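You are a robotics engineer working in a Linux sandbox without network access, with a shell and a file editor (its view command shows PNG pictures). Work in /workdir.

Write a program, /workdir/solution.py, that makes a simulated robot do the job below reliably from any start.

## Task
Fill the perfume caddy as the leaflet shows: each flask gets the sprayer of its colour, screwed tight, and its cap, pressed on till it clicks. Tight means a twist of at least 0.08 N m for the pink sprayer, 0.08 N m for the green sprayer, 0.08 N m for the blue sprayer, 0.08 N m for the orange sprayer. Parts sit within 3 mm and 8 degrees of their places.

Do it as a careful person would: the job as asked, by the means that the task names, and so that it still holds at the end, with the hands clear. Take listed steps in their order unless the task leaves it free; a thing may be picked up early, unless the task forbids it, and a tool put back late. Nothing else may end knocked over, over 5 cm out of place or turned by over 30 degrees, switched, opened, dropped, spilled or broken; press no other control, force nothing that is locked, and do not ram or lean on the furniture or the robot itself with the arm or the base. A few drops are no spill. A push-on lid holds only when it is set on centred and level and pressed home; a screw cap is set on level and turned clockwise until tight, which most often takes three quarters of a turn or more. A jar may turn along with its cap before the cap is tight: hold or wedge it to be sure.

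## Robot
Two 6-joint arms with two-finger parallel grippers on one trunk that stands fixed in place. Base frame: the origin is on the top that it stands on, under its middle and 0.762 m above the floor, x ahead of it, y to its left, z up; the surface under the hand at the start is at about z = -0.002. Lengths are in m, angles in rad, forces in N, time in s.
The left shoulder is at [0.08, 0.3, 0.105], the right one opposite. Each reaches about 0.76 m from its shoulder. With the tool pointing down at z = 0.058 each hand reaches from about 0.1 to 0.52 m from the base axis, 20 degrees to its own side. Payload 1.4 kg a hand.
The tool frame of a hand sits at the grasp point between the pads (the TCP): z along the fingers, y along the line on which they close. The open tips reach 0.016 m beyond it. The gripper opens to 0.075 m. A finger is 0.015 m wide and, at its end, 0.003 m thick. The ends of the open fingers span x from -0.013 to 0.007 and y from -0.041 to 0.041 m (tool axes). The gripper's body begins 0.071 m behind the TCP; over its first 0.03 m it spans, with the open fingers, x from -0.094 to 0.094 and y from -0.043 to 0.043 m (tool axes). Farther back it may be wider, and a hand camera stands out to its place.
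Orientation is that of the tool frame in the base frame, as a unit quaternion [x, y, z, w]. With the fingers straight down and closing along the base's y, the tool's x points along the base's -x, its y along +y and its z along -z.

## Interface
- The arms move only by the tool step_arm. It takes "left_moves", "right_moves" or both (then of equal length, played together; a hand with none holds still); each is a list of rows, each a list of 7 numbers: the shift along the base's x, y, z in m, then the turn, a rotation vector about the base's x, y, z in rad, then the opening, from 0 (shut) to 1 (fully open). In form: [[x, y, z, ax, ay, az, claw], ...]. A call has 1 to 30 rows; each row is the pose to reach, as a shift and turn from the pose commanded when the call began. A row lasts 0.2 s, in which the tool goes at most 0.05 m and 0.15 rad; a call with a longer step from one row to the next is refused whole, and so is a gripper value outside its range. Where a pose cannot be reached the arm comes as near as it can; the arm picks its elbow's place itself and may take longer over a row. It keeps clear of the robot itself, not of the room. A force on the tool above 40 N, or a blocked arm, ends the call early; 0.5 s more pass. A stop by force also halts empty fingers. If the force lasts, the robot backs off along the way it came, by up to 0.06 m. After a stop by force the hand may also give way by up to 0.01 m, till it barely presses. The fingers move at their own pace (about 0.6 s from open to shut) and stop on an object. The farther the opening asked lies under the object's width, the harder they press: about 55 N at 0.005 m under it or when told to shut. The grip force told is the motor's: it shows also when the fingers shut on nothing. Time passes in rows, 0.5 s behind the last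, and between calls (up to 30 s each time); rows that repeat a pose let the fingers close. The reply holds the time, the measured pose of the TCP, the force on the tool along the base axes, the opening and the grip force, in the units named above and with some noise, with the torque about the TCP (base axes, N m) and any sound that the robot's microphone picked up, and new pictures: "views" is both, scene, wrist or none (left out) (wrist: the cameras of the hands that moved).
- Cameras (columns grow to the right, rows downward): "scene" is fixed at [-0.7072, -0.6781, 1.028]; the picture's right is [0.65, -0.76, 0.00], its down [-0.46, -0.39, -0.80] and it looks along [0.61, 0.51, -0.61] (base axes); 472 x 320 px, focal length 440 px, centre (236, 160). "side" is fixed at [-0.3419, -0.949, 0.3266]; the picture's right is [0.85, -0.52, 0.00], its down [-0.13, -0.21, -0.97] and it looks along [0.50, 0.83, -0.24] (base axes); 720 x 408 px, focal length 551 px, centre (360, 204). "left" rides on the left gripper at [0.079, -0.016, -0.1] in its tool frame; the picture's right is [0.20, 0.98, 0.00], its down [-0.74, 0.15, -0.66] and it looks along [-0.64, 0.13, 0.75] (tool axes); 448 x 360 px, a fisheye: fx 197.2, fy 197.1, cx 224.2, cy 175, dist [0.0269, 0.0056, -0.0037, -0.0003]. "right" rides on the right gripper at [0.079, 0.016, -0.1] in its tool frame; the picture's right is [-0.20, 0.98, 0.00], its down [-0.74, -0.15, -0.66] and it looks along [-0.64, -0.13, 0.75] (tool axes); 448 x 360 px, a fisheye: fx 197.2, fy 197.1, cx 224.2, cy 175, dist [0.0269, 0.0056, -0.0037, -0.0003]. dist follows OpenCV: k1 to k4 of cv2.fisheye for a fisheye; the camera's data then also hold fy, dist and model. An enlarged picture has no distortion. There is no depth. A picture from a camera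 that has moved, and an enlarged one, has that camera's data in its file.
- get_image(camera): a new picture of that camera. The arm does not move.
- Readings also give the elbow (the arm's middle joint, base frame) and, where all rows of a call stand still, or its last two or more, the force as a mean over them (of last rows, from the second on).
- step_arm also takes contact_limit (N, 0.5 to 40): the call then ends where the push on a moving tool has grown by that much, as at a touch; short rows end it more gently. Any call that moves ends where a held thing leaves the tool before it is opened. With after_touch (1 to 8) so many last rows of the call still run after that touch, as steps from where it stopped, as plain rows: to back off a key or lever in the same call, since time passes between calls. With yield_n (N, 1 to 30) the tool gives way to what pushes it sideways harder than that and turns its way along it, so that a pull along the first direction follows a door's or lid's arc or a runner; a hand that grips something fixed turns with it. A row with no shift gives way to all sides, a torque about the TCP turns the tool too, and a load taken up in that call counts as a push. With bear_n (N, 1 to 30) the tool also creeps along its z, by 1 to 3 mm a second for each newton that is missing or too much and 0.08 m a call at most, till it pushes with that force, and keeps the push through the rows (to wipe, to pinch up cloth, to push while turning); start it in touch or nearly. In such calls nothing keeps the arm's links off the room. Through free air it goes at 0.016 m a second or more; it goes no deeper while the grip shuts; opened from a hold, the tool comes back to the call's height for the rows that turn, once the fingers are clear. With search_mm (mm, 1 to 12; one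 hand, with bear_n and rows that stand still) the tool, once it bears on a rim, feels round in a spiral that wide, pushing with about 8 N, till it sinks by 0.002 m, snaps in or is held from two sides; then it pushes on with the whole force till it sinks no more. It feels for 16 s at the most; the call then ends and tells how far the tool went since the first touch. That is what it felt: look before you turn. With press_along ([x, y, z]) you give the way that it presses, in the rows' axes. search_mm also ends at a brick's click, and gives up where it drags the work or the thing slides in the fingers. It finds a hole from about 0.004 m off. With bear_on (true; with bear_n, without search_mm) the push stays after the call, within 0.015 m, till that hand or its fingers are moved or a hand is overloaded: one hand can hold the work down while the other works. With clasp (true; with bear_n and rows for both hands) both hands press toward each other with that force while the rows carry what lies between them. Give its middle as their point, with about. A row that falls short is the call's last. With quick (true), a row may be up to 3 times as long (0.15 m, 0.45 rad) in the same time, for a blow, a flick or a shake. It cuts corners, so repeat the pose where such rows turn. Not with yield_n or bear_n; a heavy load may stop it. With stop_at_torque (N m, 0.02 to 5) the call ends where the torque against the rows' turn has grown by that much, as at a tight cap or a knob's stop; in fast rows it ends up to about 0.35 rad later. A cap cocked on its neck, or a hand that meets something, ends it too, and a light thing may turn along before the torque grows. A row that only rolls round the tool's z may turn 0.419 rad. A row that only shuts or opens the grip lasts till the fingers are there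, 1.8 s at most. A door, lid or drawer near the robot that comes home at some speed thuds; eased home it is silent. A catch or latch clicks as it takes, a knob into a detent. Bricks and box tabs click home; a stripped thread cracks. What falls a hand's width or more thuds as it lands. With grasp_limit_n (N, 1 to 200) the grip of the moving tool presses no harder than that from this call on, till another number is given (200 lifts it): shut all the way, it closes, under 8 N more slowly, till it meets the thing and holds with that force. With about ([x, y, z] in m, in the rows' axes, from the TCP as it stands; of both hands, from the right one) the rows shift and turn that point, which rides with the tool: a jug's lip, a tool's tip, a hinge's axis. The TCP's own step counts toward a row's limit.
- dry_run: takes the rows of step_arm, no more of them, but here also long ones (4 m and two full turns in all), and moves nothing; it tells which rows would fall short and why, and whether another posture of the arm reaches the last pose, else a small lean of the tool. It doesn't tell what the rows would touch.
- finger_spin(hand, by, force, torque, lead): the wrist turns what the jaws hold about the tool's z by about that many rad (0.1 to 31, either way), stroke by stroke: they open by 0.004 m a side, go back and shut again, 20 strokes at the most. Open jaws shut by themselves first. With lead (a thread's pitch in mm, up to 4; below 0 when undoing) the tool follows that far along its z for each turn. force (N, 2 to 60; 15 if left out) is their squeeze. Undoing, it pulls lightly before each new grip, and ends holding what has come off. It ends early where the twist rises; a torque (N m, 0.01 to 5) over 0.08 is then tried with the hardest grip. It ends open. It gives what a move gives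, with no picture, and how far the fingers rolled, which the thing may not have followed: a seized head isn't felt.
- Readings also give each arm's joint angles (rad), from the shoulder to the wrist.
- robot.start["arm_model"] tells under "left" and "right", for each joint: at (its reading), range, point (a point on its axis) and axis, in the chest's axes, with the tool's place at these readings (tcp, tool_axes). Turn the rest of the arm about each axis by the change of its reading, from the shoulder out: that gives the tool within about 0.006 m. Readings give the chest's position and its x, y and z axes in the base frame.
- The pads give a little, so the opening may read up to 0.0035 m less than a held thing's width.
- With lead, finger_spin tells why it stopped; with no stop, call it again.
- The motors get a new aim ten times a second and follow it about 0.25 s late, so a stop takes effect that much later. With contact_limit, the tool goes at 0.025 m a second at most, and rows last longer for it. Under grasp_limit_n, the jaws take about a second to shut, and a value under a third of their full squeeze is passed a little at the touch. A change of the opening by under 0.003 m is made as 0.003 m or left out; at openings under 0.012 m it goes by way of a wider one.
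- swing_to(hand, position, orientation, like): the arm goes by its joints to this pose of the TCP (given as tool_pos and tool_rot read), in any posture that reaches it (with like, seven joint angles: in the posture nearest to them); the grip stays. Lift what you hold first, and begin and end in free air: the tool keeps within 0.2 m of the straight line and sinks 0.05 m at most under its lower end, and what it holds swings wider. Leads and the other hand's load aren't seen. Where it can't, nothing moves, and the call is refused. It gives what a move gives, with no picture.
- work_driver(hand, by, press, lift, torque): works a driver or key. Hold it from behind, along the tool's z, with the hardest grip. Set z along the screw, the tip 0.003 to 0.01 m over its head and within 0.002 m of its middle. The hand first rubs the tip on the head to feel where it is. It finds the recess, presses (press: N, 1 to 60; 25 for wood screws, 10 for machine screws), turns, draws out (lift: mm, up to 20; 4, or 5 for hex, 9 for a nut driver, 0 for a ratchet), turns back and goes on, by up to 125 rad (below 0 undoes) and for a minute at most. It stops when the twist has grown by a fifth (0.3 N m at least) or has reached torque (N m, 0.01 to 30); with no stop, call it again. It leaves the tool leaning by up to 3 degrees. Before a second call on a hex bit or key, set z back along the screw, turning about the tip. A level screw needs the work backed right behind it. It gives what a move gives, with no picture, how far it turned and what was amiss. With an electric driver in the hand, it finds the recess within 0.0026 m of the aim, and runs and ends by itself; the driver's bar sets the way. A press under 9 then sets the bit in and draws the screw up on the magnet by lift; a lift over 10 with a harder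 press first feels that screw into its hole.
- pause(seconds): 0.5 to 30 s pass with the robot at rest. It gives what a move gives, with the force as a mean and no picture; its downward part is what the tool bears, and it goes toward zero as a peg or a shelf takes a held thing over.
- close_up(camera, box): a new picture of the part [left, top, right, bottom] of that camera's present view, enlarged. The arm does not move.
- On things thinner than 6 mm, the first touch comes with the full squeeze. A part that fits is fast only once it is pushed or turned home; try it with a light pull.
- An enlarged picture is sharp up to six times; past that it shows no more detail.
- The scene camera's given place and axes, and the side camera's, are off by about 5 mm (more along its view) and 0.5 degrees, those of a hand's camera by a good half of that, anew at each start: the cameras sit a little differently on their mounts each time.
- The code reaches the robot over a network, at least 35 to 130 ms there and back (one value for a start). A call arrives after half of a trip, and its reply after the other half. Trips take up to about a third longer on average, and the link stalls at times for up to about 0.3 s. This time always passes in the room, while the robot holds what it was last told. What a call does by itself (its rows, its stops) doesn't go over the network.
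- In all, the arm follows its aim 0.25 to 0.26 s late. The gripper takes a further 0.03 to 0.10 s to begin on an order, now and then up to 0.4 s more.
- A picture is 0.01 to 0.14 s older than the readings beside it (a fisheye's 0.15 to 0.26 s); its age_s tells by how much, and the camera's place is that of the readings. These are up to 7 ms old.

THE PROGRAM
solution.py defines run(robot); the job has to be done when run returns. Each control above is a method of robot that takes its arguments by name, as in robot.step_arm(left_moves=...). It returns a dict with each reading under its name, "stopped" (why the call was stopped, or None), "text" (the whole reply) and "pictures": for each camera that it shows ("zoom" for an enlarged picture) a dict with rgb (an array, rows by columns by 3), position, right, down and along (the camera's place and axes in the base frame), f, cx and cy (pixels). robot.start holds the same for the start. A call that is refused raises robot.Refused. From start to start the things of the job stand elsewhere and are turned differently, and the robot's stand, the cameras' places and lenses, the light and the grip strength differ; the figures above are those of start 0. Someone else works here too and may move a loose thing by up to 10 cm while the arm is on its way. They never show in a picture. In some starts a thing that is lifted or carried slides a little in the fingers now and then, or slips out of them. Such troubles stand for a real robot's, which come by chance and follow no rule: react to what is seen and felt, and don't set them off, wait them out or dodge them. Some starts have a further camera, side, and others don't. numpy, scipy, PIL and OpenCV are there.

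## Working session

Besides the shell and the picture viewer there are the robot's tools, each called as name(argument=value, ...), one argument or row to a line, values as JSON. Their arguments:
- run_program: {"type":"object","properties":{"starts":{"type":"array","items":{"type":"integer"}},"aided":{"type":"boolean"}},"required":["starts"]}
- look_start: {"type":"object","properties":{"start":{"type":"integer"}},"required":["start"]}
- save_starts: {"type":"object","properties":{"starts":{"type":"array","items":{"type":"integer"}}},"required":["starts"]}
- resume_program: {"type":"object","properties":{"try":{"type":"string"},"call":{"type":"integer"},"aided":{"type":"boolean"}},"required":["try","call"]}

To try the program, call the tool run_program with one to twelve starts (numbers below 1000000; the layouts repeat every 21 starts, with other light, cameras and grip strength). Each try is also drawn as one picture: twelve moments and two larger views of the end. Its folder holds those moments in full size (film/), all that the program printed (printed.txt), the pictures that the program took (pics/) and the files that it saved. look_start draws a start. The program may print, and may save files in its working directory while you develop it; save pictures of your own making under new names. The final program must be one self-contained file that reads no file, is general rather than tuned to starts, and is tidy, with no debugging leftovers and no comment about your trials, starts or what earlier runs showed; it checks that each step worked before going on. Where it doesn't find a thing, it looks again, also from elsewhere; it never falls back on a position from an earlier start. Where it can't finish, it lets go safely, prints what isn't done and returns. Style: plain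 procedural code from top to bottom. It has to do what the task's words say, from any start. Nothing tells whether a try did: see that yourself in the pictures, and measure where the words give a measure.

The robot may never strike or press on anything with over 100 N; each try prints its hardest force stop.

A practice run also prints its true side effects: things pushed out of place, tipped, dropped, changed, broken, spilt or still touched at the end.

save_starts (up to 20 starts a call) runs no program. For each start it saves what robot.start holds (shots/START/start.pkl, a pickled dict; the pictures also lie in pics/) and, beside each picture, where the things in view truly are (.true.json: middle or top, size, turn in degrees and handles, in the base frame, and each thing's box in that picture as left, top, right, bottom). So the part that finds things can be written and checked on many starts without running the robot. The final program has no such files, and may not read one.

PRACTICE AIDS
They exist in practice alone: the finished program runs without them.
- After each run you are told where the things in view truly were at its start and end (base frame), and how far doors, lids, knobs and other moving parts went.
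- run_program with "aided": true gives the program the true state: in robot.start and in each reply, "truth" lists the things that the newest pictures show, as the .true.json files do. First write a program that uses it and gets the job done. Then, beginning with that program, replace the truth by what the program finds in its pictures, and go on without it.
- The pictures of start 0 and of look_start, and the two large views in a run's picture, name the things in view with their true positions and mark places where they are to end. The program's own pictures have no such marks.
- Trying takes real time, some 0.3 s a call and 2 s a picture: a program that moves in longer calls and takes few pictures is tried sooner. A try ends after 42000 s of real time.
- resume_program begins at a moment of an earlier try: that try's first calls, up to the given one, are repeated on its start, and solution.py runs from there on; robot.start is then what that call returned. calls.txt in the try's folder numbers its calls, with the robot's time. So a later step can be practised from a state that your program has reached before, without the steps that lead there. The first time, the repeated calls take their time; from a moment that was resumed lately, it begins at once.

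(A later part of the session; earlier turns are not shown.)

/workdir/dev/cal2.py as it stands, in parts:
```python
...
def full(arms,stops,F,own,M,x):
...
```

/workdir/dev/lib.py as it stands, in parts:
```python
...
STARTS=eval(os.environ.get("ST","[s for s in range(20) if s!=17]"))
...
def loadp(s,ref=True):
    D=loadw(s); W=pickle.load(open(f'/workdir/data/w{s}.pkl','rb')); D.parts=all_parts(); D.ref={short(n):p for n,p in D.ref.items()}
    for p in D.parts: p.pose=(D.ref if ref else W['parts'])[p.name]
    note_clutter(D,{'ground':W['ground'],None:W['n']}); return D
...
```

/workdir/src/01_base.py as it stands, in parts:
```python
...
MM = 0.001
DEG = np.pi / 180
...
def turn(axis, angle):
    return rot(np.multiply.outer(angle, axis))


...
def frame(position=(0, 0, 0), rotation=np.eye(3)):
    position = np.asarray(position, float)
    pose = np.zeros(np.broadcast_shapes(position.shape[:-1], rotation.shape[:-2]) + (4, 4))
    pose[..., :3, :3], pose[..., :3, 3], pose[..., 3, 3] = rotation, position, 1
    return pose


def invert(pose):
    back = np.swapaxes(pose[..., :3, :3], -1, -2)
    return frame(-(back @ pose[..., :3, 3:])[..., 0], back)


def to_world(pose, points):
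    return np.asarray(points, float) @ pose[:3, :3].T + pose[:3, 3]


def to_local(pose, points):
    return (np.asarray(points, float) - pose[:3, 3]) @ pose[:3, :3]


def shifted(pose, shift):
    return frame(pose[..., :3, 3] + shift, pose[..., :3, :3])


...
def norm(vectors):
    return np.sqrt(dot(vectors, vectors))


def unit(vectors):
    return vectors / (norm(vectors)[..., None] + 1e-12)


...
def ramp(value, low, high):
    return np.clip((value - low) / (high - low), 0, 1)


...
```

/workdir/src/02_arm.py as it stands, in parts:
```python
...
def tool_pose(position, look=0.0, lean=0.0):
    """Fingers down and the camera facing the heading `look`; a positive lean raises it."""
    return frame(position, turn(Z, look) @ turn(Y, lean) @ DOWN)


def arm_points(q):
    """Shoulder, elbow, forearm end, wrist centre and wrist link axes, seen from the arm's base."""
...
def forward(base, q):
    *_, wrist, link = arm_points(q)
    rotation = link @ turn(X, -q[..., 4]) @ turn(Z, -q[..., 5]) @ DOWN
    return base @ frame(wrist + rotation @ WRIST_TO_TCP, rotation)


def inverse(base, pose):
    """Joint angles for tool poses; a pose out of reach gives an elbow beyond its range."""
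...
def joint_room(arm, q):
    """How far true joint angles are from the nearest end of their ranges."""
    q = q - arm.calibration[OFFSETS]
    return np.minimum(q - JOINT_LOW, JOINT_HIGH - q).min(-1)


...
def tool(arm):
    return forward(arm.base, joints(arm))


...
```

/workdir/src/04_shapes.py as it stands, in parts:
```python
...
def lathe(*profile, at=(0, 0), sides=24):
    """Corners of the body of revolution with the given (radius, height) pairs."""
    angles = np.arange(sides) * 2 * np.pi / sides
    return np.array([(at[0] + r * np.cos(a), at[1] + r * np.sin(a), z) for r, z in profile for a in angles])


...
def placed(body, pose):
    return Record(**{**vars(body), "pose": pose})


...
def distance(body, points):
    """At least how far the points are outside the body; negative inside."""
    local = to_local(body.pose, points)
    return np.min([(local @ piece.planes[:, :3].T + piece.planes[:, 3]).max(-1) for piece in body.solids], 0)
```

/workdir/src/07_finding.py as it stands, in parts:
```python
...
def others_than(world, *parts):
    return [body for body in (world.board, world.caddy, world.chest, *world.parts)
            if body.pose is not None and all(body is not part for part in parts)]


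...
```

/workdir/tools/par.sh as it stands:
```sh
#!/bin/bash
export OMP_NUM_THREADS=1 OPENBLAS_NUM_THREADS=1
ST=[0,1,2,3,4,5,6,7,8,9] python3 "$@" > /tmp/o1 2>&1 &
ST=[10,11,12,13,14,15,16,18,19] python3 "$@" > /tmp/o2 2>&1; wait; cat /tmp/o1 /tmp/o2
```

View /tmp/m.png

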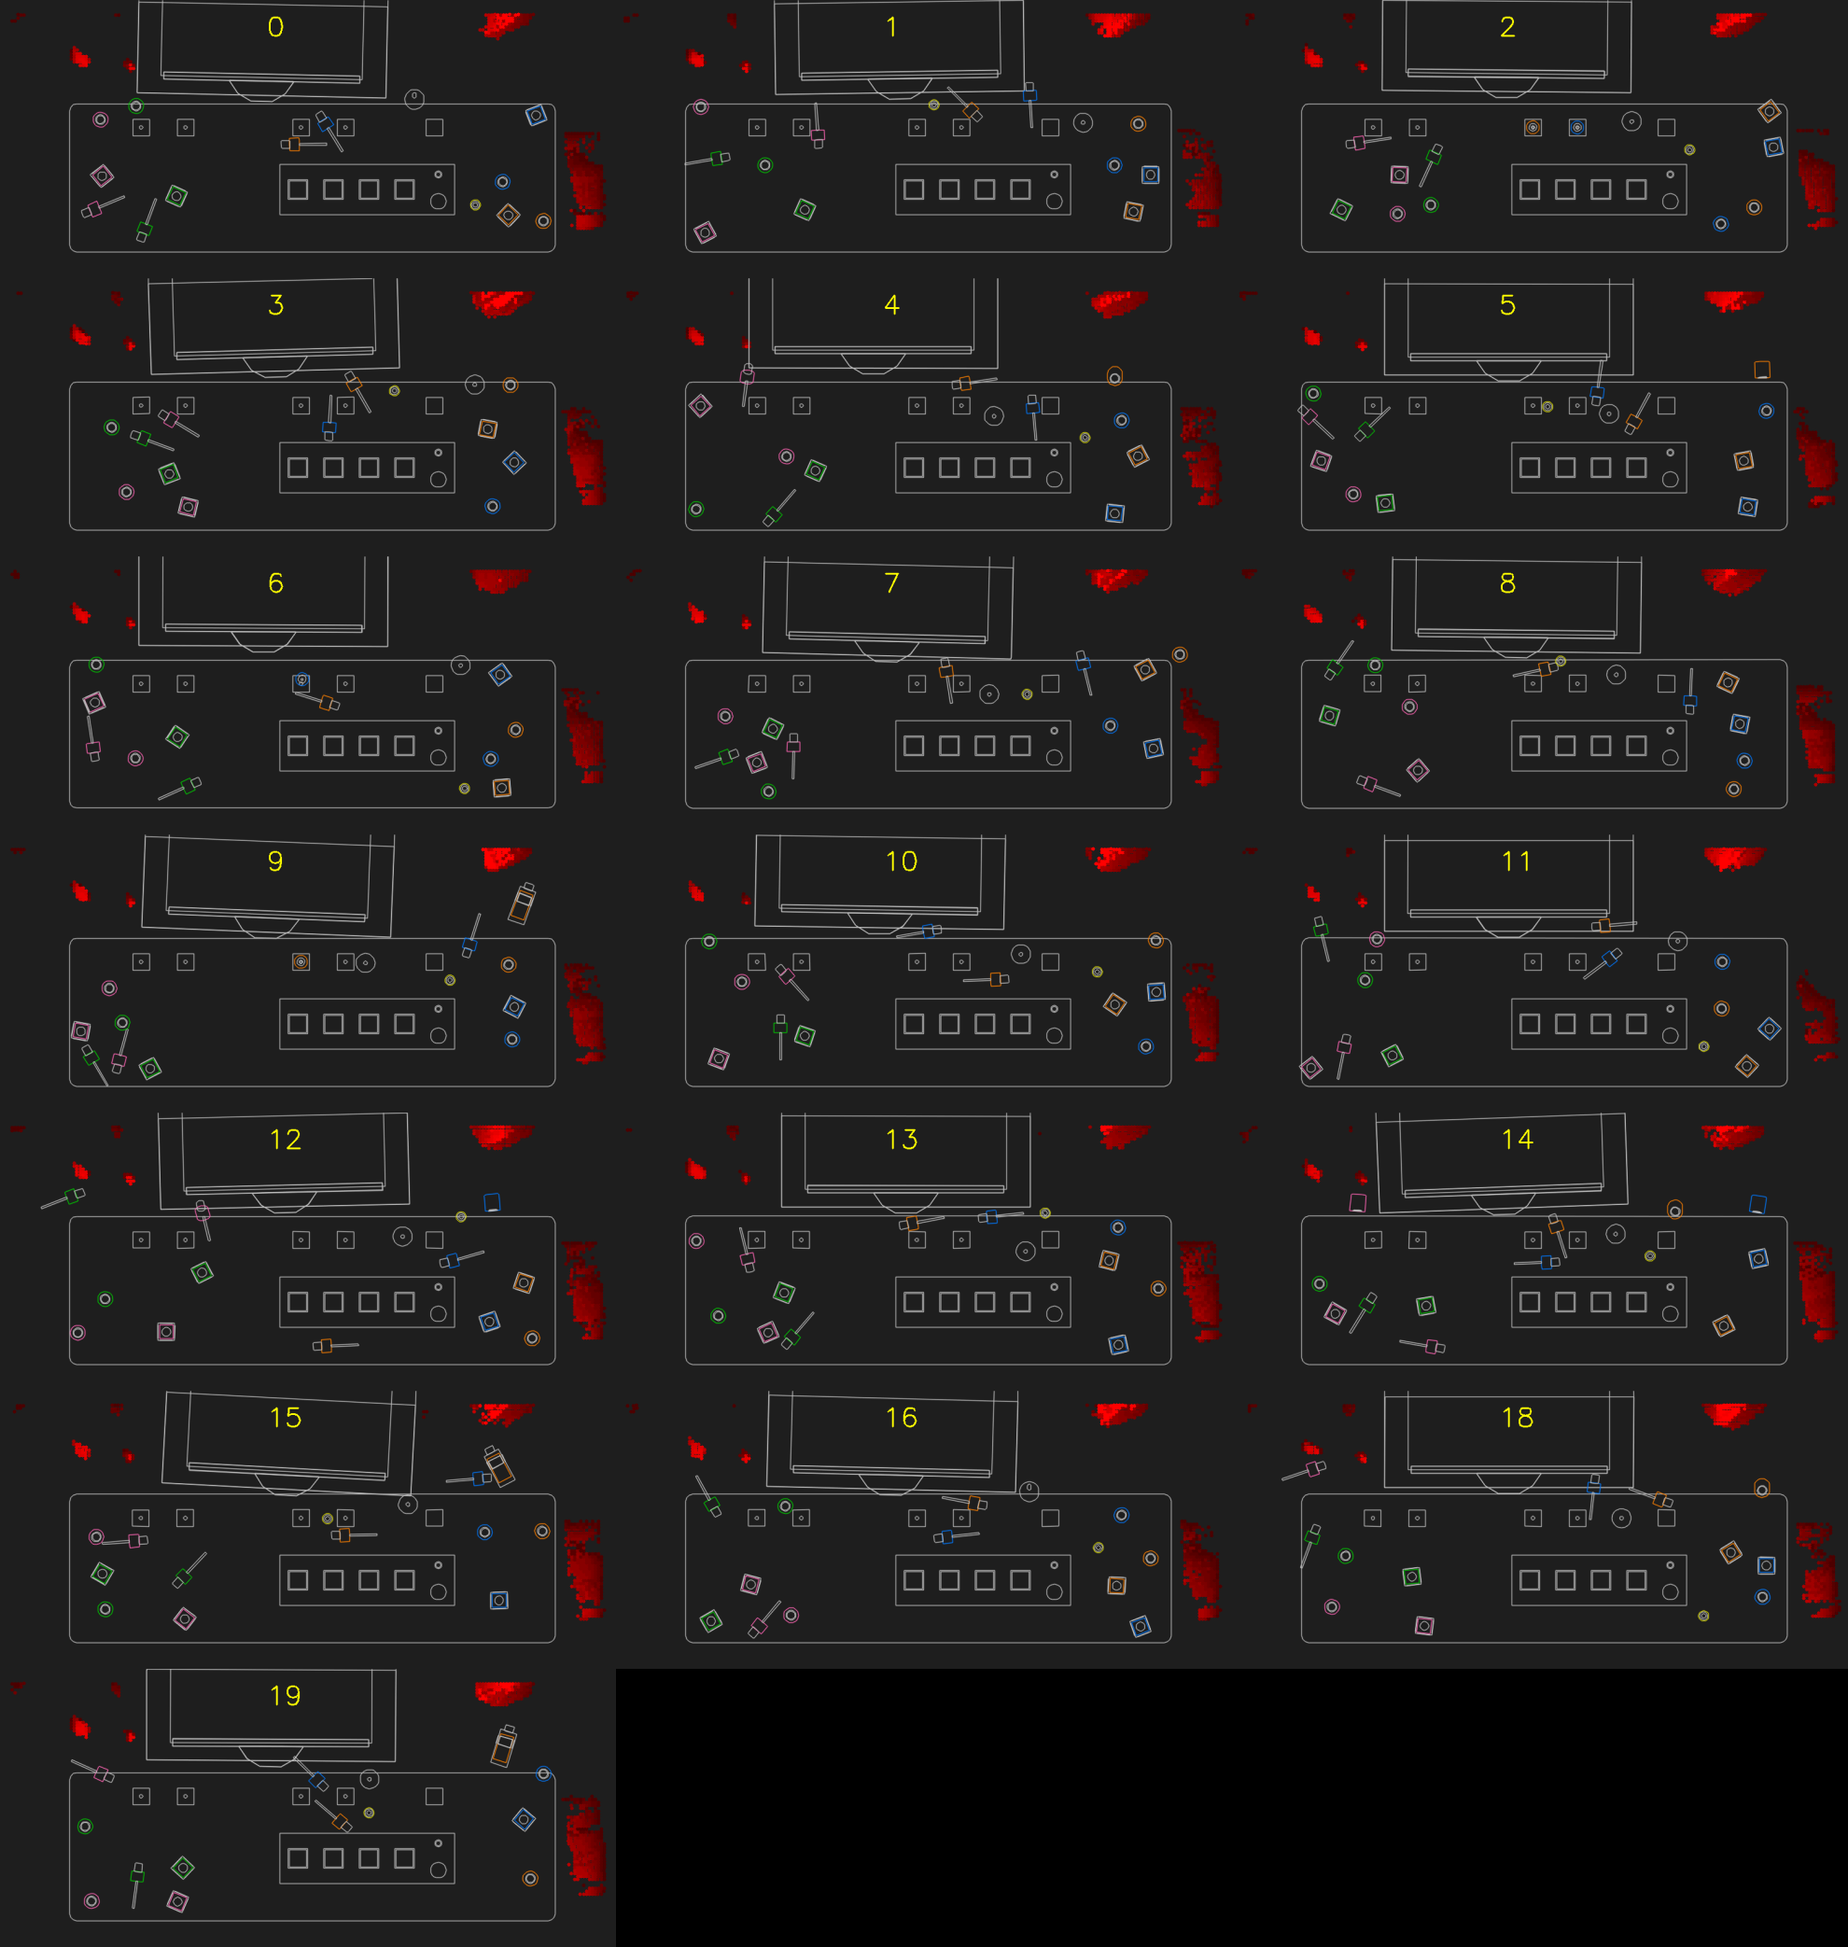

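```bash
cd /workdir && cat > src/08_room.py <<'E'


# ---------------------------------------------------------------- keeping clear

def finger_balls():
    """Rows of (x, y, z, radius) in mm that fill a finger."""
    balls, z = [], 14.5
    while z > -62:
        back, thickness = [np.interp(z, *np.array(FINGER_SECTIONS)[::-1, [0, k]].T) for k in (1, 2)]
        radius, step = thickness / 2, max(3.2, 0.6 * thickness)
        balls += [(x, radius, z, radius + 0.03 * (16 - z))
                  for x in np.linspace(back + radius, 7 - radius, int((7 - back - thickness) / step) + 2)]
        z -= step
    return np.array(balls)


FINGER_BALLS = finger_balls() * MM
PALM_BALLS = MM * np.vstack([np.c_[box(np.linspace(-80, 0, 6), np.linspace(-35, 35, 5), (-77,)), np.full(30, 13)],
                             [(-44, 0, z, 35) for z in (-105, -130, -155, -180)], [(-78, 0, -100, 23)]])


def hand_balls(arm, width):
    camera = np.linspace((87, -17 * arm.side, -110, 21), (0, -17 * arm.side, -135, 14), 6) * MM
    return np.vstack([PALM_BALLS, camera, *[(FINGER_BALLS + (0, width / 2, 0, 0)) * (1, side, 1, 1) for side in (-1, 1)]])


def part_balls(part, pose):
    """Balls that fill a part, with the part at this pose."""
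    balls = []
    for piece in part.solids[:3]:
        low, high = piece.corners[:, 2].min(), piece.corners[:, 2].max()
        radius = norm(piece.corners[:, :2]).max()
        ball = min(radius, 5 * MM, (high - low) / 2)
        heights = np.linspace(low + ball, high - ball, int((high - low) / (6 * MM)) + 1)
        points = lathe(*[(radius - ball, z) for z in heights], sides=8 if radius > ball else 1)
        balls.append(np.c_[to_world(pose, points), np.full(len(points), ball)])
    return np.vstack(balls)


def limb_balls(arm, q):
    """Middles and radii of balls along the wrist, the forearm and the upper arm."""
    shoulder, elbow, end, wrist, link = arm_points(q)
    middles = np.concatenate([np.linspace(wrist + 0.063 * link[..., 0], wrist, 3), [(wrist + end) / 2 + 0.035 * link[..., 0]],
                              np.linspace(end, elbow, 8), np.linspace(elbow, shoulder, 7), [shoulder - 0.06 * Z]])
    return to_world(arm.base, np.moveaxis(middles, 0, -2)), np.repeat([0.04, 0.042, 0.048], [4, 8, 8])


def arm_balls(arm, q, balls):
    """Middles and radii of the balls of a whole arm, given those that ride with its tool."""
    poses = forward(arm.base, q)
    limbs, radii = limb_balls(arm, q)
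    riding = balls[:, :3] @ np.swapaxes(poses[..., :3, :3], -1, -2) + poses[..., None, :3, 3]
    return np.concatenate([riding, limbs], -2), np.r_[balls[:, 3], radii]


def room_around(world, points, radii, bodies, enough=0.02):
    """How far balls are from the table, the clutter and the bodies, up to `enough`."""
    local = to_local(world.board.pose, points)
    room = np.minimum(local[:, 2] - TABLE_TOP * MM, norm(points[:, :2]) - 0.055) - radii
    cells = np.round((local - SPACE_LOW) / CELL).astype(int)
    inside = np.flatnonzero(((cells >= 0) & (cells < world.room.shape)).all(1))
    room[inside] = np.minimum(room[inside], world.room[tuple(cells[inside].T)] - radii[inside])
    lows, highs = [np.ascontiguousarray(local.T + way * (radii + enough)) for way in (-1, 1)]
    least, most = lows.min(1), highs.max(1)
    for body in bodies:
        pose = invert(world.board.pose) @ body.pose
        for pieces in [body.solids] if body.radius < 0.1 else [[piece] for piece in body.solids if piece.radius > 0.024]:
            corners = to_world(pose, np.vstack([piece.corners for piece in pieces]))
            low, high = corners.min(0), corners.max(0)
            if (least < high).all() and (most > low).all():
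                near = np.flatnonzero(((lows < high[:, None]) & (highs > low[:, None])).all(0))
                apart = distance(Record(pose=pose, solids=pieces), local[near]) - radii[near]
                room[near] = np.minimum(room[near], apart)
    return np.minimum(room, enough)


def clearance(world, arm, q, balls, bodies):
    """For each row of joint angles, how far the arm stays from the things and from itself."""
    room = np.full(len(q), -1.0)
    possible = joint_room(arm, q) > 0.02
    if possible.any():
        middles, radii = arm_balls(arm, q[possible], balls)
        around = room_around(world, middles.reshape(-1, 3), np.tile(radii, len(middles)), bodies)
        outer = np.r_[0:len(PALM_BALLS) + 6, len(balls) - 1:len(balls) + 3]
        own = norm(middles[:, outer, None] - middles[:, None, -7:]) - radii[outer, None] - radii[-7:]
        room[possible] = np.minimum(around.reshape(len(middles), -1).min(1), own.min((1, 2)))
    return room
E
cat > src/09_grips.py <<'E'


# ---------------------------------------------------------------- choosing grips

PAD = np.array([1, 0, 10]) * MM
PITCHES = np.arange(-135, 136, 7.5) * DEG

# Where a part can be held: height on its axis (mm), its width there (mm), and a penalty.
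HOLDS = dict(flask=[(8, 28, 0), (15, 28, 1)],
             sprayer=[(0, 21.8, 0), (17, 13, 2.5), (-20, 3.2, 4), (-33, 3.2, 4.5), (-47, 3.2, 5)],
             cap=[(2, 25.1, 0), (8, 25.1, 1.5)],
             funnel=[(13.5, 6.1, 0), (-10.5, 32, 2)],
             dropper=[(1.5, 17, 0), (18, 13.2, 3)])
ENTRY = dict(flask=0.03, sprayer=0.066, cap=0.026, funnel=0.016, dropper=0.029)
SEATED = dict(flask=12, sprayer=41, cap=62.6, funnel=18, dropper=5.3)


def seat(world, part):
    """Where the leaflet wants the part."""
    x, y = (POCKETS[part.colour], 0) if part.colour else BOSS if part.kind == "funnel" else HOLE
    return world.caddy.pose @ frame(np.array([x, y, SEATED[part.kind]]) * MM)


def grips(part):
    """Tool poses in the part's frame at which only the pads touch it."""
    found = []
    for height, width, penalty in HOLDS[part.kind]:
        poses = tool_pose(height * MM * Z, 0, PITCHES) @ frame(-PAD)
        balls = FINGER_BALLS + (0, (width / 2 + 1.2) * MM, 0, 0)
        free = [(distance(placed(part, invert(pose)), balls[:, :3]) - balls[:, 3]).min() > 0 for pose in poses]
        found.append(Record(poses=poses[free], width=width * MM, penalty=penalty, height=height * MM))
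    return found


def access(world, arm, part, pose, grip, rise):
    """For each of a grip's poses, the best way for the hand to come to the part and to leave.

    The part is at the pose, and is lifted or lowered by `rise` on that way.
    """
    others = others_than(world, part)
    spins = frame(rotation=turn(Z, np.arange(0, 360, 90 if part.kind == "flask" else 10) * DEG))
    tools = pose @ spins @ grip.poses[:, None]
    number, spin = np.nonzero((tools[..., 2, 2] < -0.35) & (joint_room(arm, inverse(arm.base, tools)) > 0.07))
    tools, best = tools[number, spin], {}
    load = np.array([part_balls(part, pose)]) if len(tools) else None
    for gap in (7 * MM, 3 * MM):
        balls, bodies = hand_balls(arm, grip.width + 2 * gap), others + [placed(part, pose)]
        at_part = clearance(world, arm, inverse(arm.base, shifted(tools, 2 * MM * Z)), balls, others)
        free = np.flatnonzero(at_part > 0.5 * MM)
        if not len(free):
            continue
        slanted = [-tools[free, :3, 2], unit(Z - 0.6 * world.board.pose[:3, 1])] if pose[2, 2] < 0.9 else []
        for way in [Z] + slanted:
            ways = np.broadcast_to(way, (len(free), 3))
            steps = ways[:, None] * rise * np.array([0.25, 0.6, 1])[:, None]
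            q = inverse(arm.base, shifted(tools[free, None], steps))
            on_way = clearance(world, arm, q.reshape(-1, 6), balls, others).reshape(len(free), -1).min(1)
            room = np.minimum(at_part[free], on_way) / MM
            if slanted:
                moved = load[0, :, :3] + np.concatenate([0 * steps[:, :1], steps], 1)[:, :, None]
                around = room_around(world, moved.reshape(-1, 3), np.tile(load[0, :, 3], 4 * len(free)), others)
                around = around.reshape(len(free), 4, -1).min(2)
                room[around[:, 1:].min(1) < np.minimum(around[:, 0], 0) - MM] = -1
            spare = np.minimum(joint_room(arm, q).min(1), joint_room(arm, inverse(arm.base, tools[free])))
            worth = (np.minimum(room, 3) + 0.5 * np.minimum(room, 8) + 0.5 * gap / MM + 3 * ramp(spare, 0.05, 0.3)
                     - 3 * np.arccos(np.clip(-tools[free, 2, 2], -1, 1)) ** 2 - 13.5)
            for k in np.flatnonzero(room > 0.5):
                own = number[free[k]]
                if own not in best or worth[k] > best[own].worth:
                    best[own] = Record(worth=worth[k], tool=tools[free[k]], way=ways[k] * rise, gap=gap, room=room[k])
    return best
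E
cat > /tmp/a.py <<'E'
exec(open('/workdir/dev/lib.py').read())
for s in STARTS:
    D=loadp(s); o=[]; t=time.time()
    for p in D.parts:
        direct=[]; anyp=[]
        for a in D.arms:
            for g in grips(p):
                A=access(D,a,p,p.pose,g,.045 if not(p.kind=='sprayer' and p.pose[2,2]>.9) else .06)
                anyp+=[(v.worth-g.penalty,g.height*1000,v.room,v.gap*1000,a.name[0]) for v in A.values()]
                if A and g.width>.004:
                    B=access(D,a,p,seat(D,p),g,ENTRY[p.kind])
                    direct+=[(A[k].worth+B[k].worth-g.penalty,g.height*1000,A[k].room,A[k].gap*1000,a.name[0],np.arccos(-B[k].tool[2,2])/DEG) for k in A if k in B]
        d=max(direct) if direct else None; an=max(anyp) if anyp else None
        if d is None or d[0]<-6: o.append('%s D:%s A:%s'%(p.name,d and '%.0f h%.0f r%.0f g%.0f %s %.0f°'%d,an and '%.0f h%.0f r%.0f g%.0f %s'%an))
        p.pose=seat(D,p)
    print(s,'%.0fs'%(time.time()-t),o,flush=True)
E
tools/par.sh /tmp/a.py
```

```text
0 2s ['pink flask D:None A:None', 'green flask D:None A:None', 'blue flask D:None A:None', 'orange flask D:None A:None', 'pink sprayer D:None A:None', 'green sprayer D:None A:None', 'blue sprayer D:None A:None', 'orange sprayer D:None A:None', 'pink cap D:None A:None', 'green cap D:None A:None', 'blue cap D:None A:None', 'orange cap D:None A:None', 'funnel D:None A:None', 'dropper D:None A:None']
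1 2s ['pink flask D:None A:None', 'green flask D:None A:None', 'blue flask D:None A:None', 'orange flask D:None A:None', 'pink sprayer D:None A:None', 'green sprayer D:None A:None', 'blue sprayer D:None A:None', 'orange sprayer D:None A:None', 'pink cap D:None A:None', 'green cap D:None A:None', 'blue cap D:None A:None', 'orange cap D:None A:None', 'funnel D:None A:None', 'dropper D:None A:None']
2 2s ['pink flask D:None A:None', 'green flask D:None A:None', 'blue flask D:None A:None', 'orange flask D:None A:None', 'pink sprayer D:None A:None', 'green sprayer D:None A:None', 'blue sprayer D:None A:None', 'orange sprayer D:None A:None', 'pink cap D:None A:None', 'green cap D:None A:None', 'blue cap D:None A:None', 'orange cap D:None A:None', 'funnel D:None A:None', 'dropper D:None A:None']
3 2s ['pink flask D:None A:None', 'green flask D:None A:None', 'blue flask D:None A:None', 'orange flask D:None A:None', 'pink sprayer D:None A:None', 'green sprayer D:None A:None', 'blue sprayer D:None A:None', 'orange sprayer D:None A:None', 'pink cap D:None A:None', 'green cap D:None A:None', 'blue cap D:None A:None', 'orange cap D:None A:None', 'funnel D:None A:None', 'dropper D:None A:None']
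4 2s ['pink flask D:None A:None', 'green flask D:None A:None', 'blue flask D:None A:None', 'orange flask D:None A:None', 'pink sprayer D:None A:None', 'green sprayer D:None A:None', 'blue sprayer D:None A:None', 'orange sprayer D:None A:None', 'pink cap D:None A:None', 'green cap D:None A:None', 'blue cap D:None A:None', 'orange cap D:None A:None', 'funnel D:None A:None', 'dropper D:None A:None']
5 2s ['pink flask D:None A:None', 'green flask D:None A:None', 'blue flask D:None A:None', 'orange flask D:None A:None', 'pink sprayer D:None A:None', 'green sprayer D:None A:None', 'blue sprayer D:None A:None', 'orange sprayer D:None A:None', 'pink cap D:None A:None', 'green cap D:None A:None', 'blue cap D:None A:None', 'orange cap D:None A:None', 'funnel D:None A:None', 'dropper D:None A:None']
6 7s ['pink flask D:-10 h8 r2 g7 l 8° A:-5 h8 r2 g7 l', 'green flask D:-9 h8 r2 g7 r 30° A:-5 h8 r2 g7 l', 'blue flask D:-8 h8 r2 g7 r 15° A:-4 h8 r2 g7 r', 'orange flask D:-8 h8 r2 g7 r 8° A:-4 h8 r2 g7 r', 'pink sprayer D:-14 h0 r2 g7 l 53° A:-5 h0 r2 g7 l', 'green sprayer D:-15 h0 r1 g7 l 68° A:-4 h0 r2 g7 r', 'blue sprayer D:-9 h0 r2 g7 r 30° A:-5 h0 r2 g7 r', 'orange sprayer D:None A:-7 h0 r1 g3 l', 'pink cap D:-10 h2 r2 g7 l 15° A:-5 h2 r2 g7 l', 'green cap D:-10 h2 r2 g7 l 23° A:-5 h2 r2 g7 l', 'blue cap D:-8 h2 r2 g7 r 15° A:-4 h2 r2 g7 r', 'orange cap D:-8 h2 r2 g7 r 15° A:-4 h2 r2 g7 r', 'funnel D:-8 h14 r2 g7 r 8° A:-4 h14 r2 g7 r', 'dropper D:-8 h2 r2 g7 r 0° A:-4 h2 r2 g7 r']
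7 9s ['pink sprayer D:None A:-1 h0 r7 g7 l', 'green sprayer D:-8 h0 r6 g7 l 68° A:-0 h0 r7 g7 l', 'blue sprayer D:None A:-2 h0 r5 g7 r', 'orange sprayer D:None A:None']
8 2s ['pink flask D:None A:None', 'green flask D:None A:None', 'blue flask D:None A:None', 'orange flask D:None A:None', 'pink sprayer D:None A:None', 'green sprayer D:None A:None', 'blue sprayer D:None A:None', 'orange sprayer D:None A:None', 'pink cap D:None A:None', 'green cap D:None A:None', 'blue cap D:None A:None', 'orange cap D:None A:None', 'funnel D:None A:None', 'dropper D:None A:None']
9 2s ['pink flask D:None A:None', 'green flask D:None A:None', 'blue flask D:None A:None', 'orange flask D:None A:None', 'pink sprayer D:None A:None', 'green sprayer D:None A:None', 'blue sprayer D:None A:None', 'orange sprayer D:None A:None', 'pink cap D:None A:None', 'green cap D:None A:None', 'blue cap D:None A:None', 'orange cap D:None A:None', 'funnel D:None A:None', 'dropper D:None A:None']
10 1s ['pink flask D:None A:None', 'green flask D:None A:None', 'blue flask D:None A:None', 'orange flask D:None A:None', 'pink sprayer D:None A:None', 'green sprayer D:None A:None', 'blue sprayer D:None A:None', 'orange sprayer D:None A:None', 'pink cap D:None A:None', 'green cap D:None A:None', 'blue cap D:None A:None', 'orange cap D:None A:None', 'funnel D:None A:None', 'dropper D:None A:None']
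11 2s ['pink flask D:-12 h8 r1 g7 l 15° A:-6 h8 r1 g7 l', 'green flask D:-13 h8 r1 g7 l 23° A:-6 h8 r1 g7 l', 'blue flask D:None A:None', 'orange flask D:None A:None', 'pink sprayer D:-18 h0 r1 g7 l 68° A:-6 h0 r1 g7 l', 'green sprayer D:None A:-6 h0 r1 g7 l', 'blue sprayer D:None A:None', 'orange sprayer D:None A:None', 'pink cap D:None A:None', 'green cap D:-13 h2 r1 g7 l 23° A:-6 h2 r1 g7 l', 'blue cap D:None A:None', 'orange cap D:None A:None', 'funnel D:None A:None', 'dropper D:None A:-12 h18 r1 g7 l']
12 3s ['pink flask D:-10 h8 r2 g7 l 15° A:-5 h8 r2 g7 l', 'green flask D:-10 h8 r2 g7 l 23° A:-5 h8 r2 g7 l', 'blue flask D:-17 h8 r1 g7 l 60° A:-8 h8 r1 g7 l', 'orange flask D:None A:None', 'pink sprayer D:None A:-13 h-47 r2 g7 l', 'green sprayer D:None A:-5 h0 r2 g7 l', 'blue sprayer D:None A:None', 'orange sprayer D:None A:-5 h0 r1 g7 l', 'pink cap D:-10 h2 r2 g7 l 15° A:-5 h2 r2 g7 l', 'green cap D:-10 h2 r2 g7 l 23° A:-5 h2 r2 g7 l', 'blue cap D:None A:None', 'orange cap D:None A:None', 'funnel D:-14 h14 r1 g7 l 45° A:-7 h14 r1 g7 l', 'dropper D:None A:None']
13 3s ['pink flask D:-9 h8 r2 g7 l 8° A:-5 h8 r2 g7 l', 'green flask D:-10 h8 r2 g7 l 15° A:-5 h8 r2 g7 l', 'blue flask D:-16 h8 r1 g7 l 60° A:-8 h8 r1 g7 l', 'orange flask D:None A:None', 'pink sprayer D:-14 h0 r2 g7 l 45° A:-6 h0 r2 g7 l', 'green sprayer D:None A:-5 h0 r2 g7 l', 'blue sprayer D:None A:-9 h0 r1 g3 l', 'orange sprayer D:None A:None', 'pink cap D:-10 h2 r2 g7 l 15° A:-5 h2 r2 g7 l', 'green cap D:-10 h2 r2 g7 l 23° A:-5 h2 r2 g7 l', 'blue cap D:None A:None', 'orange cap D:None A:None', 'funnel D:-13 h14 r2 g7 l 45° A:-7 h14 r2 g7 l', 'dropper D:None A:None']
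14 5s ['blue flask D:None A:None', 'orange flask D:-11 h8 r4 g7 l 60° A:-5 h8 r4 g7 l', 'pink sprayer D:-10 h0 r4 g7 l 68° A:-2 h0 r4 g7 l', 'green sprayer D:None A:-2 h0 r4 g7 l', 'blue sprayer D:None A:-9 h-47 r3 g7 l', 'orange sprayer D:None A:-14 h-47 r1 g3 l', 'pink cap D:None A:-5 h2 r3 g7 l', 'blue cap D:None A:None', 'orange cap D:None A:None', 'funnel D:-9 h14 r3 g7 l 45° A:-5 h14 r3 g7 l', 'dropper D:None A:-4 h2 r4 g7 l']
15 8s ['blue flask D:-9 h8 r2 g7 r 0° A:-4 h8 r2 g7 r', 'orange flask D:None A:-5 h8 r2 g7 r', 'pink sprayer D:-19 h17 r1 g3 r 45° A:-5 h0 r3 g3 l', 'green sprayer D:-8 h0 r5 g7 l 45° A:-1 h0 r6 g7 l', 'blue sprayer D:-14 h0 r2 g7 r 68° A:-4 h0 r2 g7 r', 'orange sprayer D:None A:-8 h-47 r4 g7 l', 'blue cap D:-9 h2 r2 g7 r 8° A:-4 h2 r2 g7 r', 'orange cap D:-9 h2 r2 g7 r 8° A:-4 h2 r2 g7 r', 'funnel D:-12 h14 r2 g7 r 45° A:-6 h14 r2 g7 r', 'dropper D:-13 h18 r1 g7 r 8° A:-8 h18 r3 g7 l']
16 2s ['pink flask D:None A:None', 'green flask D:None A:None', 'blue flask D:None A:None', 'orange flask D:None A:None', 'pink sprayer D:None A:None', 'green sprayer D:None A:None', 'blue sprayer D:None A:None', 'orange sprayer D:None A:None', 'pink cap D:None A:None', 'green cap D:None A:None', 'blue cap D:None A:None', 'orange cap D:None A:None', 'funnel D:None A:None', 'dropper D:None A:None']
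18 8s ['blue flask D:-8 h8 r2 g7 r 0° A:-4 h8 r2 g7 r', 'orange flask D:-8 h8 r2 g7 r 0° A:-4 h8 r2 g7 r', 'pink sprayer D:None A:-3 h0 r3 g7 l', 'green sprayer D:-12 h0 r4 g7 l 68° A:-2 h0 r4 g7 l', 'blue sprayer D:None A:None', 'orange sprayer D:-12 h0 r2 g7 r 60° A:-4 h0 r2 g7 r', 'blue cap D:-8 h2 r2 g7 r 8° A:-4 h2 r2 g7 r', 'orange cap D:-8 h2 r2 g7 r 22° A:-4 h2 r2 g7 r', 'funnel D:-8 h14 r2 g7 r 8° A:-4 h14 r2 g7 r', 'dropper D:-8 h2 r2 g7 r 0° A:-4 h2 r2 g7 r']
19 4s ['pink flask D:-12 h8 r1 g7 l 8° A:-6 h8 r1 g7 l', 'green flask D:-13 h8 r1 g7 l 15° A:-6 h8 r1 g7 l', 'blue flask D:None A:None', 'orange flask D:None A:None', 'pink sprayer D:None A:-6 h0 r1 g7 l', 'green sprayer D:-21 h0 r1 g3 l 68° A:-6 h0 r1 g7 l', 'blue sprayer D:None A:None', 'orange sprayer D:None A:-13 h-33 r1 g3 l', 'pink cap D:-13 h2 r1 g7 l 15° A:-6 h2 r1 g7 l', 'green cap D:-13 h2 r1 g7 l 23° A:-6 h2 r1 g7 l', 'blue cap D:None A:None', 'orange cap D:None A:None', 'funnel D:None A:None', 'dropper D:None A:-7 h2 r1 g7 l']
```

```bash
cd /workdir && sed -i 's/\[shoulder - 0.06 \* Z\]/[shoulder - 0.03 * Z]/' src/08_room.py && sed -i 's/d\[0\]<-6/d[0]<-9/' /tmp/a.py && cp /tmp/a.py dev/plan1.py && tools/par.sh /tmp/a.py | sed 's/sprayer/spr/g; s/D:None //g'
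```

```text
0 7s ['green spr D:-19 h0 r1 g3 r 68° A:-1 h0 r7 g7 l', 'blue spr A:-13 h-47 r1 g3 r', 'orange spr D:-17 h17 r1 g3 r 68° A:-5 h17 r4 g7 r', 'green cap A:None']
1 7s ['blue spr A:-7 h0 r2 g3 r', 'orange spr A:None', 'dropper A:None']
2 8s ['green spr A:-2 h0 r5 g7 l']
3 8s ['pink spr A:-5 h-47 r7 g7 l', 'green spr D:-15 h0 r2 g7 l 60° A:-1 h0 r7 g7 l', 'blue spr D:-13 h0 r2 g7 l 60° A:-5 h0 r2 g7 l', 'orange spr A:None']
4 7s ['pink spr A:-8 h-20 r4 g7 l', 'green spr A:-1 h0 r6 g7 l', 'blue spr A:-1 h0 r6 g7 r', 'orange spr A:-7 h-20 r4 g7 r']
5 7s ['pink spr D:-13 h17 r2 g7 l 68° A:-3 h0 r5 g7 l', 'green spr D:-9 h0 r4 g7 l 45° A:-4 h0 r4 g7 l', 'blue spr A:-11 h-20 r3 g3 r', 'orange spr A:-3 h0 r3 g7 r', 'orange cap A:-0 h2 r8 g7 r', 'dropper D:-10 h18 r1 g7 r 30° A:-6 h2 r1 g7 r']
6 7s ['pink spr D:-9 h0 r5 g7 l 53° A:-1 h0 r7 g7 l', 'green spr D:-9 h0 r5 g7 l 68° A:-1 h0 r6 g7 l', 'orange spr A:-6 h0 r2 g3 l']
7 9s ['pink spr A:-1 h0 r7 g7 l', 'blue spr A:-1 h0 r6 g7 r', 'orange spr A:None']
8 7s ['green spr D:-9 h0 r4 g7 l 45° A:-1 h0 r6 g7 l', 'blue spr D:-10 h0 r4 g7 r 45° A:-1 h0 r6 g7 r', 'orange spr A:-9 h-47 r3 g7 r', 'green cap D:-11 h2 r1 g7 l 52° A:-8 h2 r1 g7 l', 'dropper A:None']
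9 9s ['orange flask A:-1 h8 r9 g7 r', 'pink spr D:-19 h0 r1 g3 r 68° A:-1 h0 r7 g7 l', 'blue spr D:-14 h0 r5 g7 r 53° A:-1 h0 r7 g7 r']
10 8s ['pink spr A:-6 h-20 r4 g7 l', 'green spr A:-1 h0 r7 g7 l', 'blue spr A:None', 'orange spr D:-12 h0 r1 g7 r 45° A:-2 h0 r5 g7 r']
11 6s ['pink spr D:-13 h0 r2 g7 l 68° A:-1 h0 r7 g7 l', 'green spr A:-2 h0 r3 g7 l', 'blue spr D:-14 h0 r2 g3 r 68° A:-5 h0 r2 g7 r', 'orange spr A:-10 h-20 r4 g3 r', 'pink cap A:None']
12 7s ['pink spr A:-11 h-47 r2 g7 r', 'green spr A:-1 h0 r7 g7 l', 'blue spr D:-14 h0 r2 g3 r 60° A:-2 h0 r4 g7 r', 'orange spr D:-13 h17 r2 g7 r 68° A:-2 h0 r5 g7 r', 'blue cap A:-0 h2 r8 g7 r']
13 8s ['green spr A:-1 h0 r6 g7 l', 'blue spr A:-9 h-20 r2 g7 r', 'orange spr D:-17 h17 r1 g3 r 68° A:-9 h17 r1 g7 r']
14 7s ['pink spr D:-9 h17 r4 g7 r 45° A:-1 h0 r6 g7 l', 'green spr A:-1 h0 r7 g7 l', 'blue spr A:-8 h-47 r3 g7 r', 'orange spr A:-14 h-47 r1 g3 l', 'pink cap A:-5 h2 r3 g7 l', 'blue cap A:-0 h2 r9 g7 r']
15 8s ['orange flask A:-3 h15 r6 g7 r', 'pink spr D:-13 h17 r2 g3 r 45° A:-5 h0 r3 g3 l', 'blue spr D:-10 h0 r5 g7 r 68° A:-2 h0 r5 g7 r', 'orange spr A:-7 h-33 r4 g7 r']
/tmp/a.py:12: RuntimeWarning: invalid value encountered in arccos
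  direct+=[(A[k].worth+B[k].worth-g.penalty,g.height*1000,A[k].room,A[k].gap*1000,a.name[0],np.arccos(-B[k].tool[2,2])/DEG) for k in A if k in B]
16 6s ['pink spr A:-1 h0 r6 g7 l', 'blue spr A:-8 h17 r1 g7 r', 'orange spr D:-13 h17 r2 g7 r 60° A:-8 h17 r2 g7 r', 'green cap A:None']
18 8s ['pink spr A:-3 h0 r3 g7 l', 'green spr D:-11 h0 r5 g7 l 68° A:-1 h0 r6 g7 l', 'blue spr A:None']
19 9s ['orange flask A:-0 h8 r9 g7 r', 'pink spr D:-11 h17 r2 g7 r 45° A:-1 h0 r6 g7 l', 'green spr D:-17 h0 r1 g3 l 68° A:-1 h0 r7 g7 l', 'blue spr A:None', 'orange spr A:-8 h-20 r2 g7 r']
```

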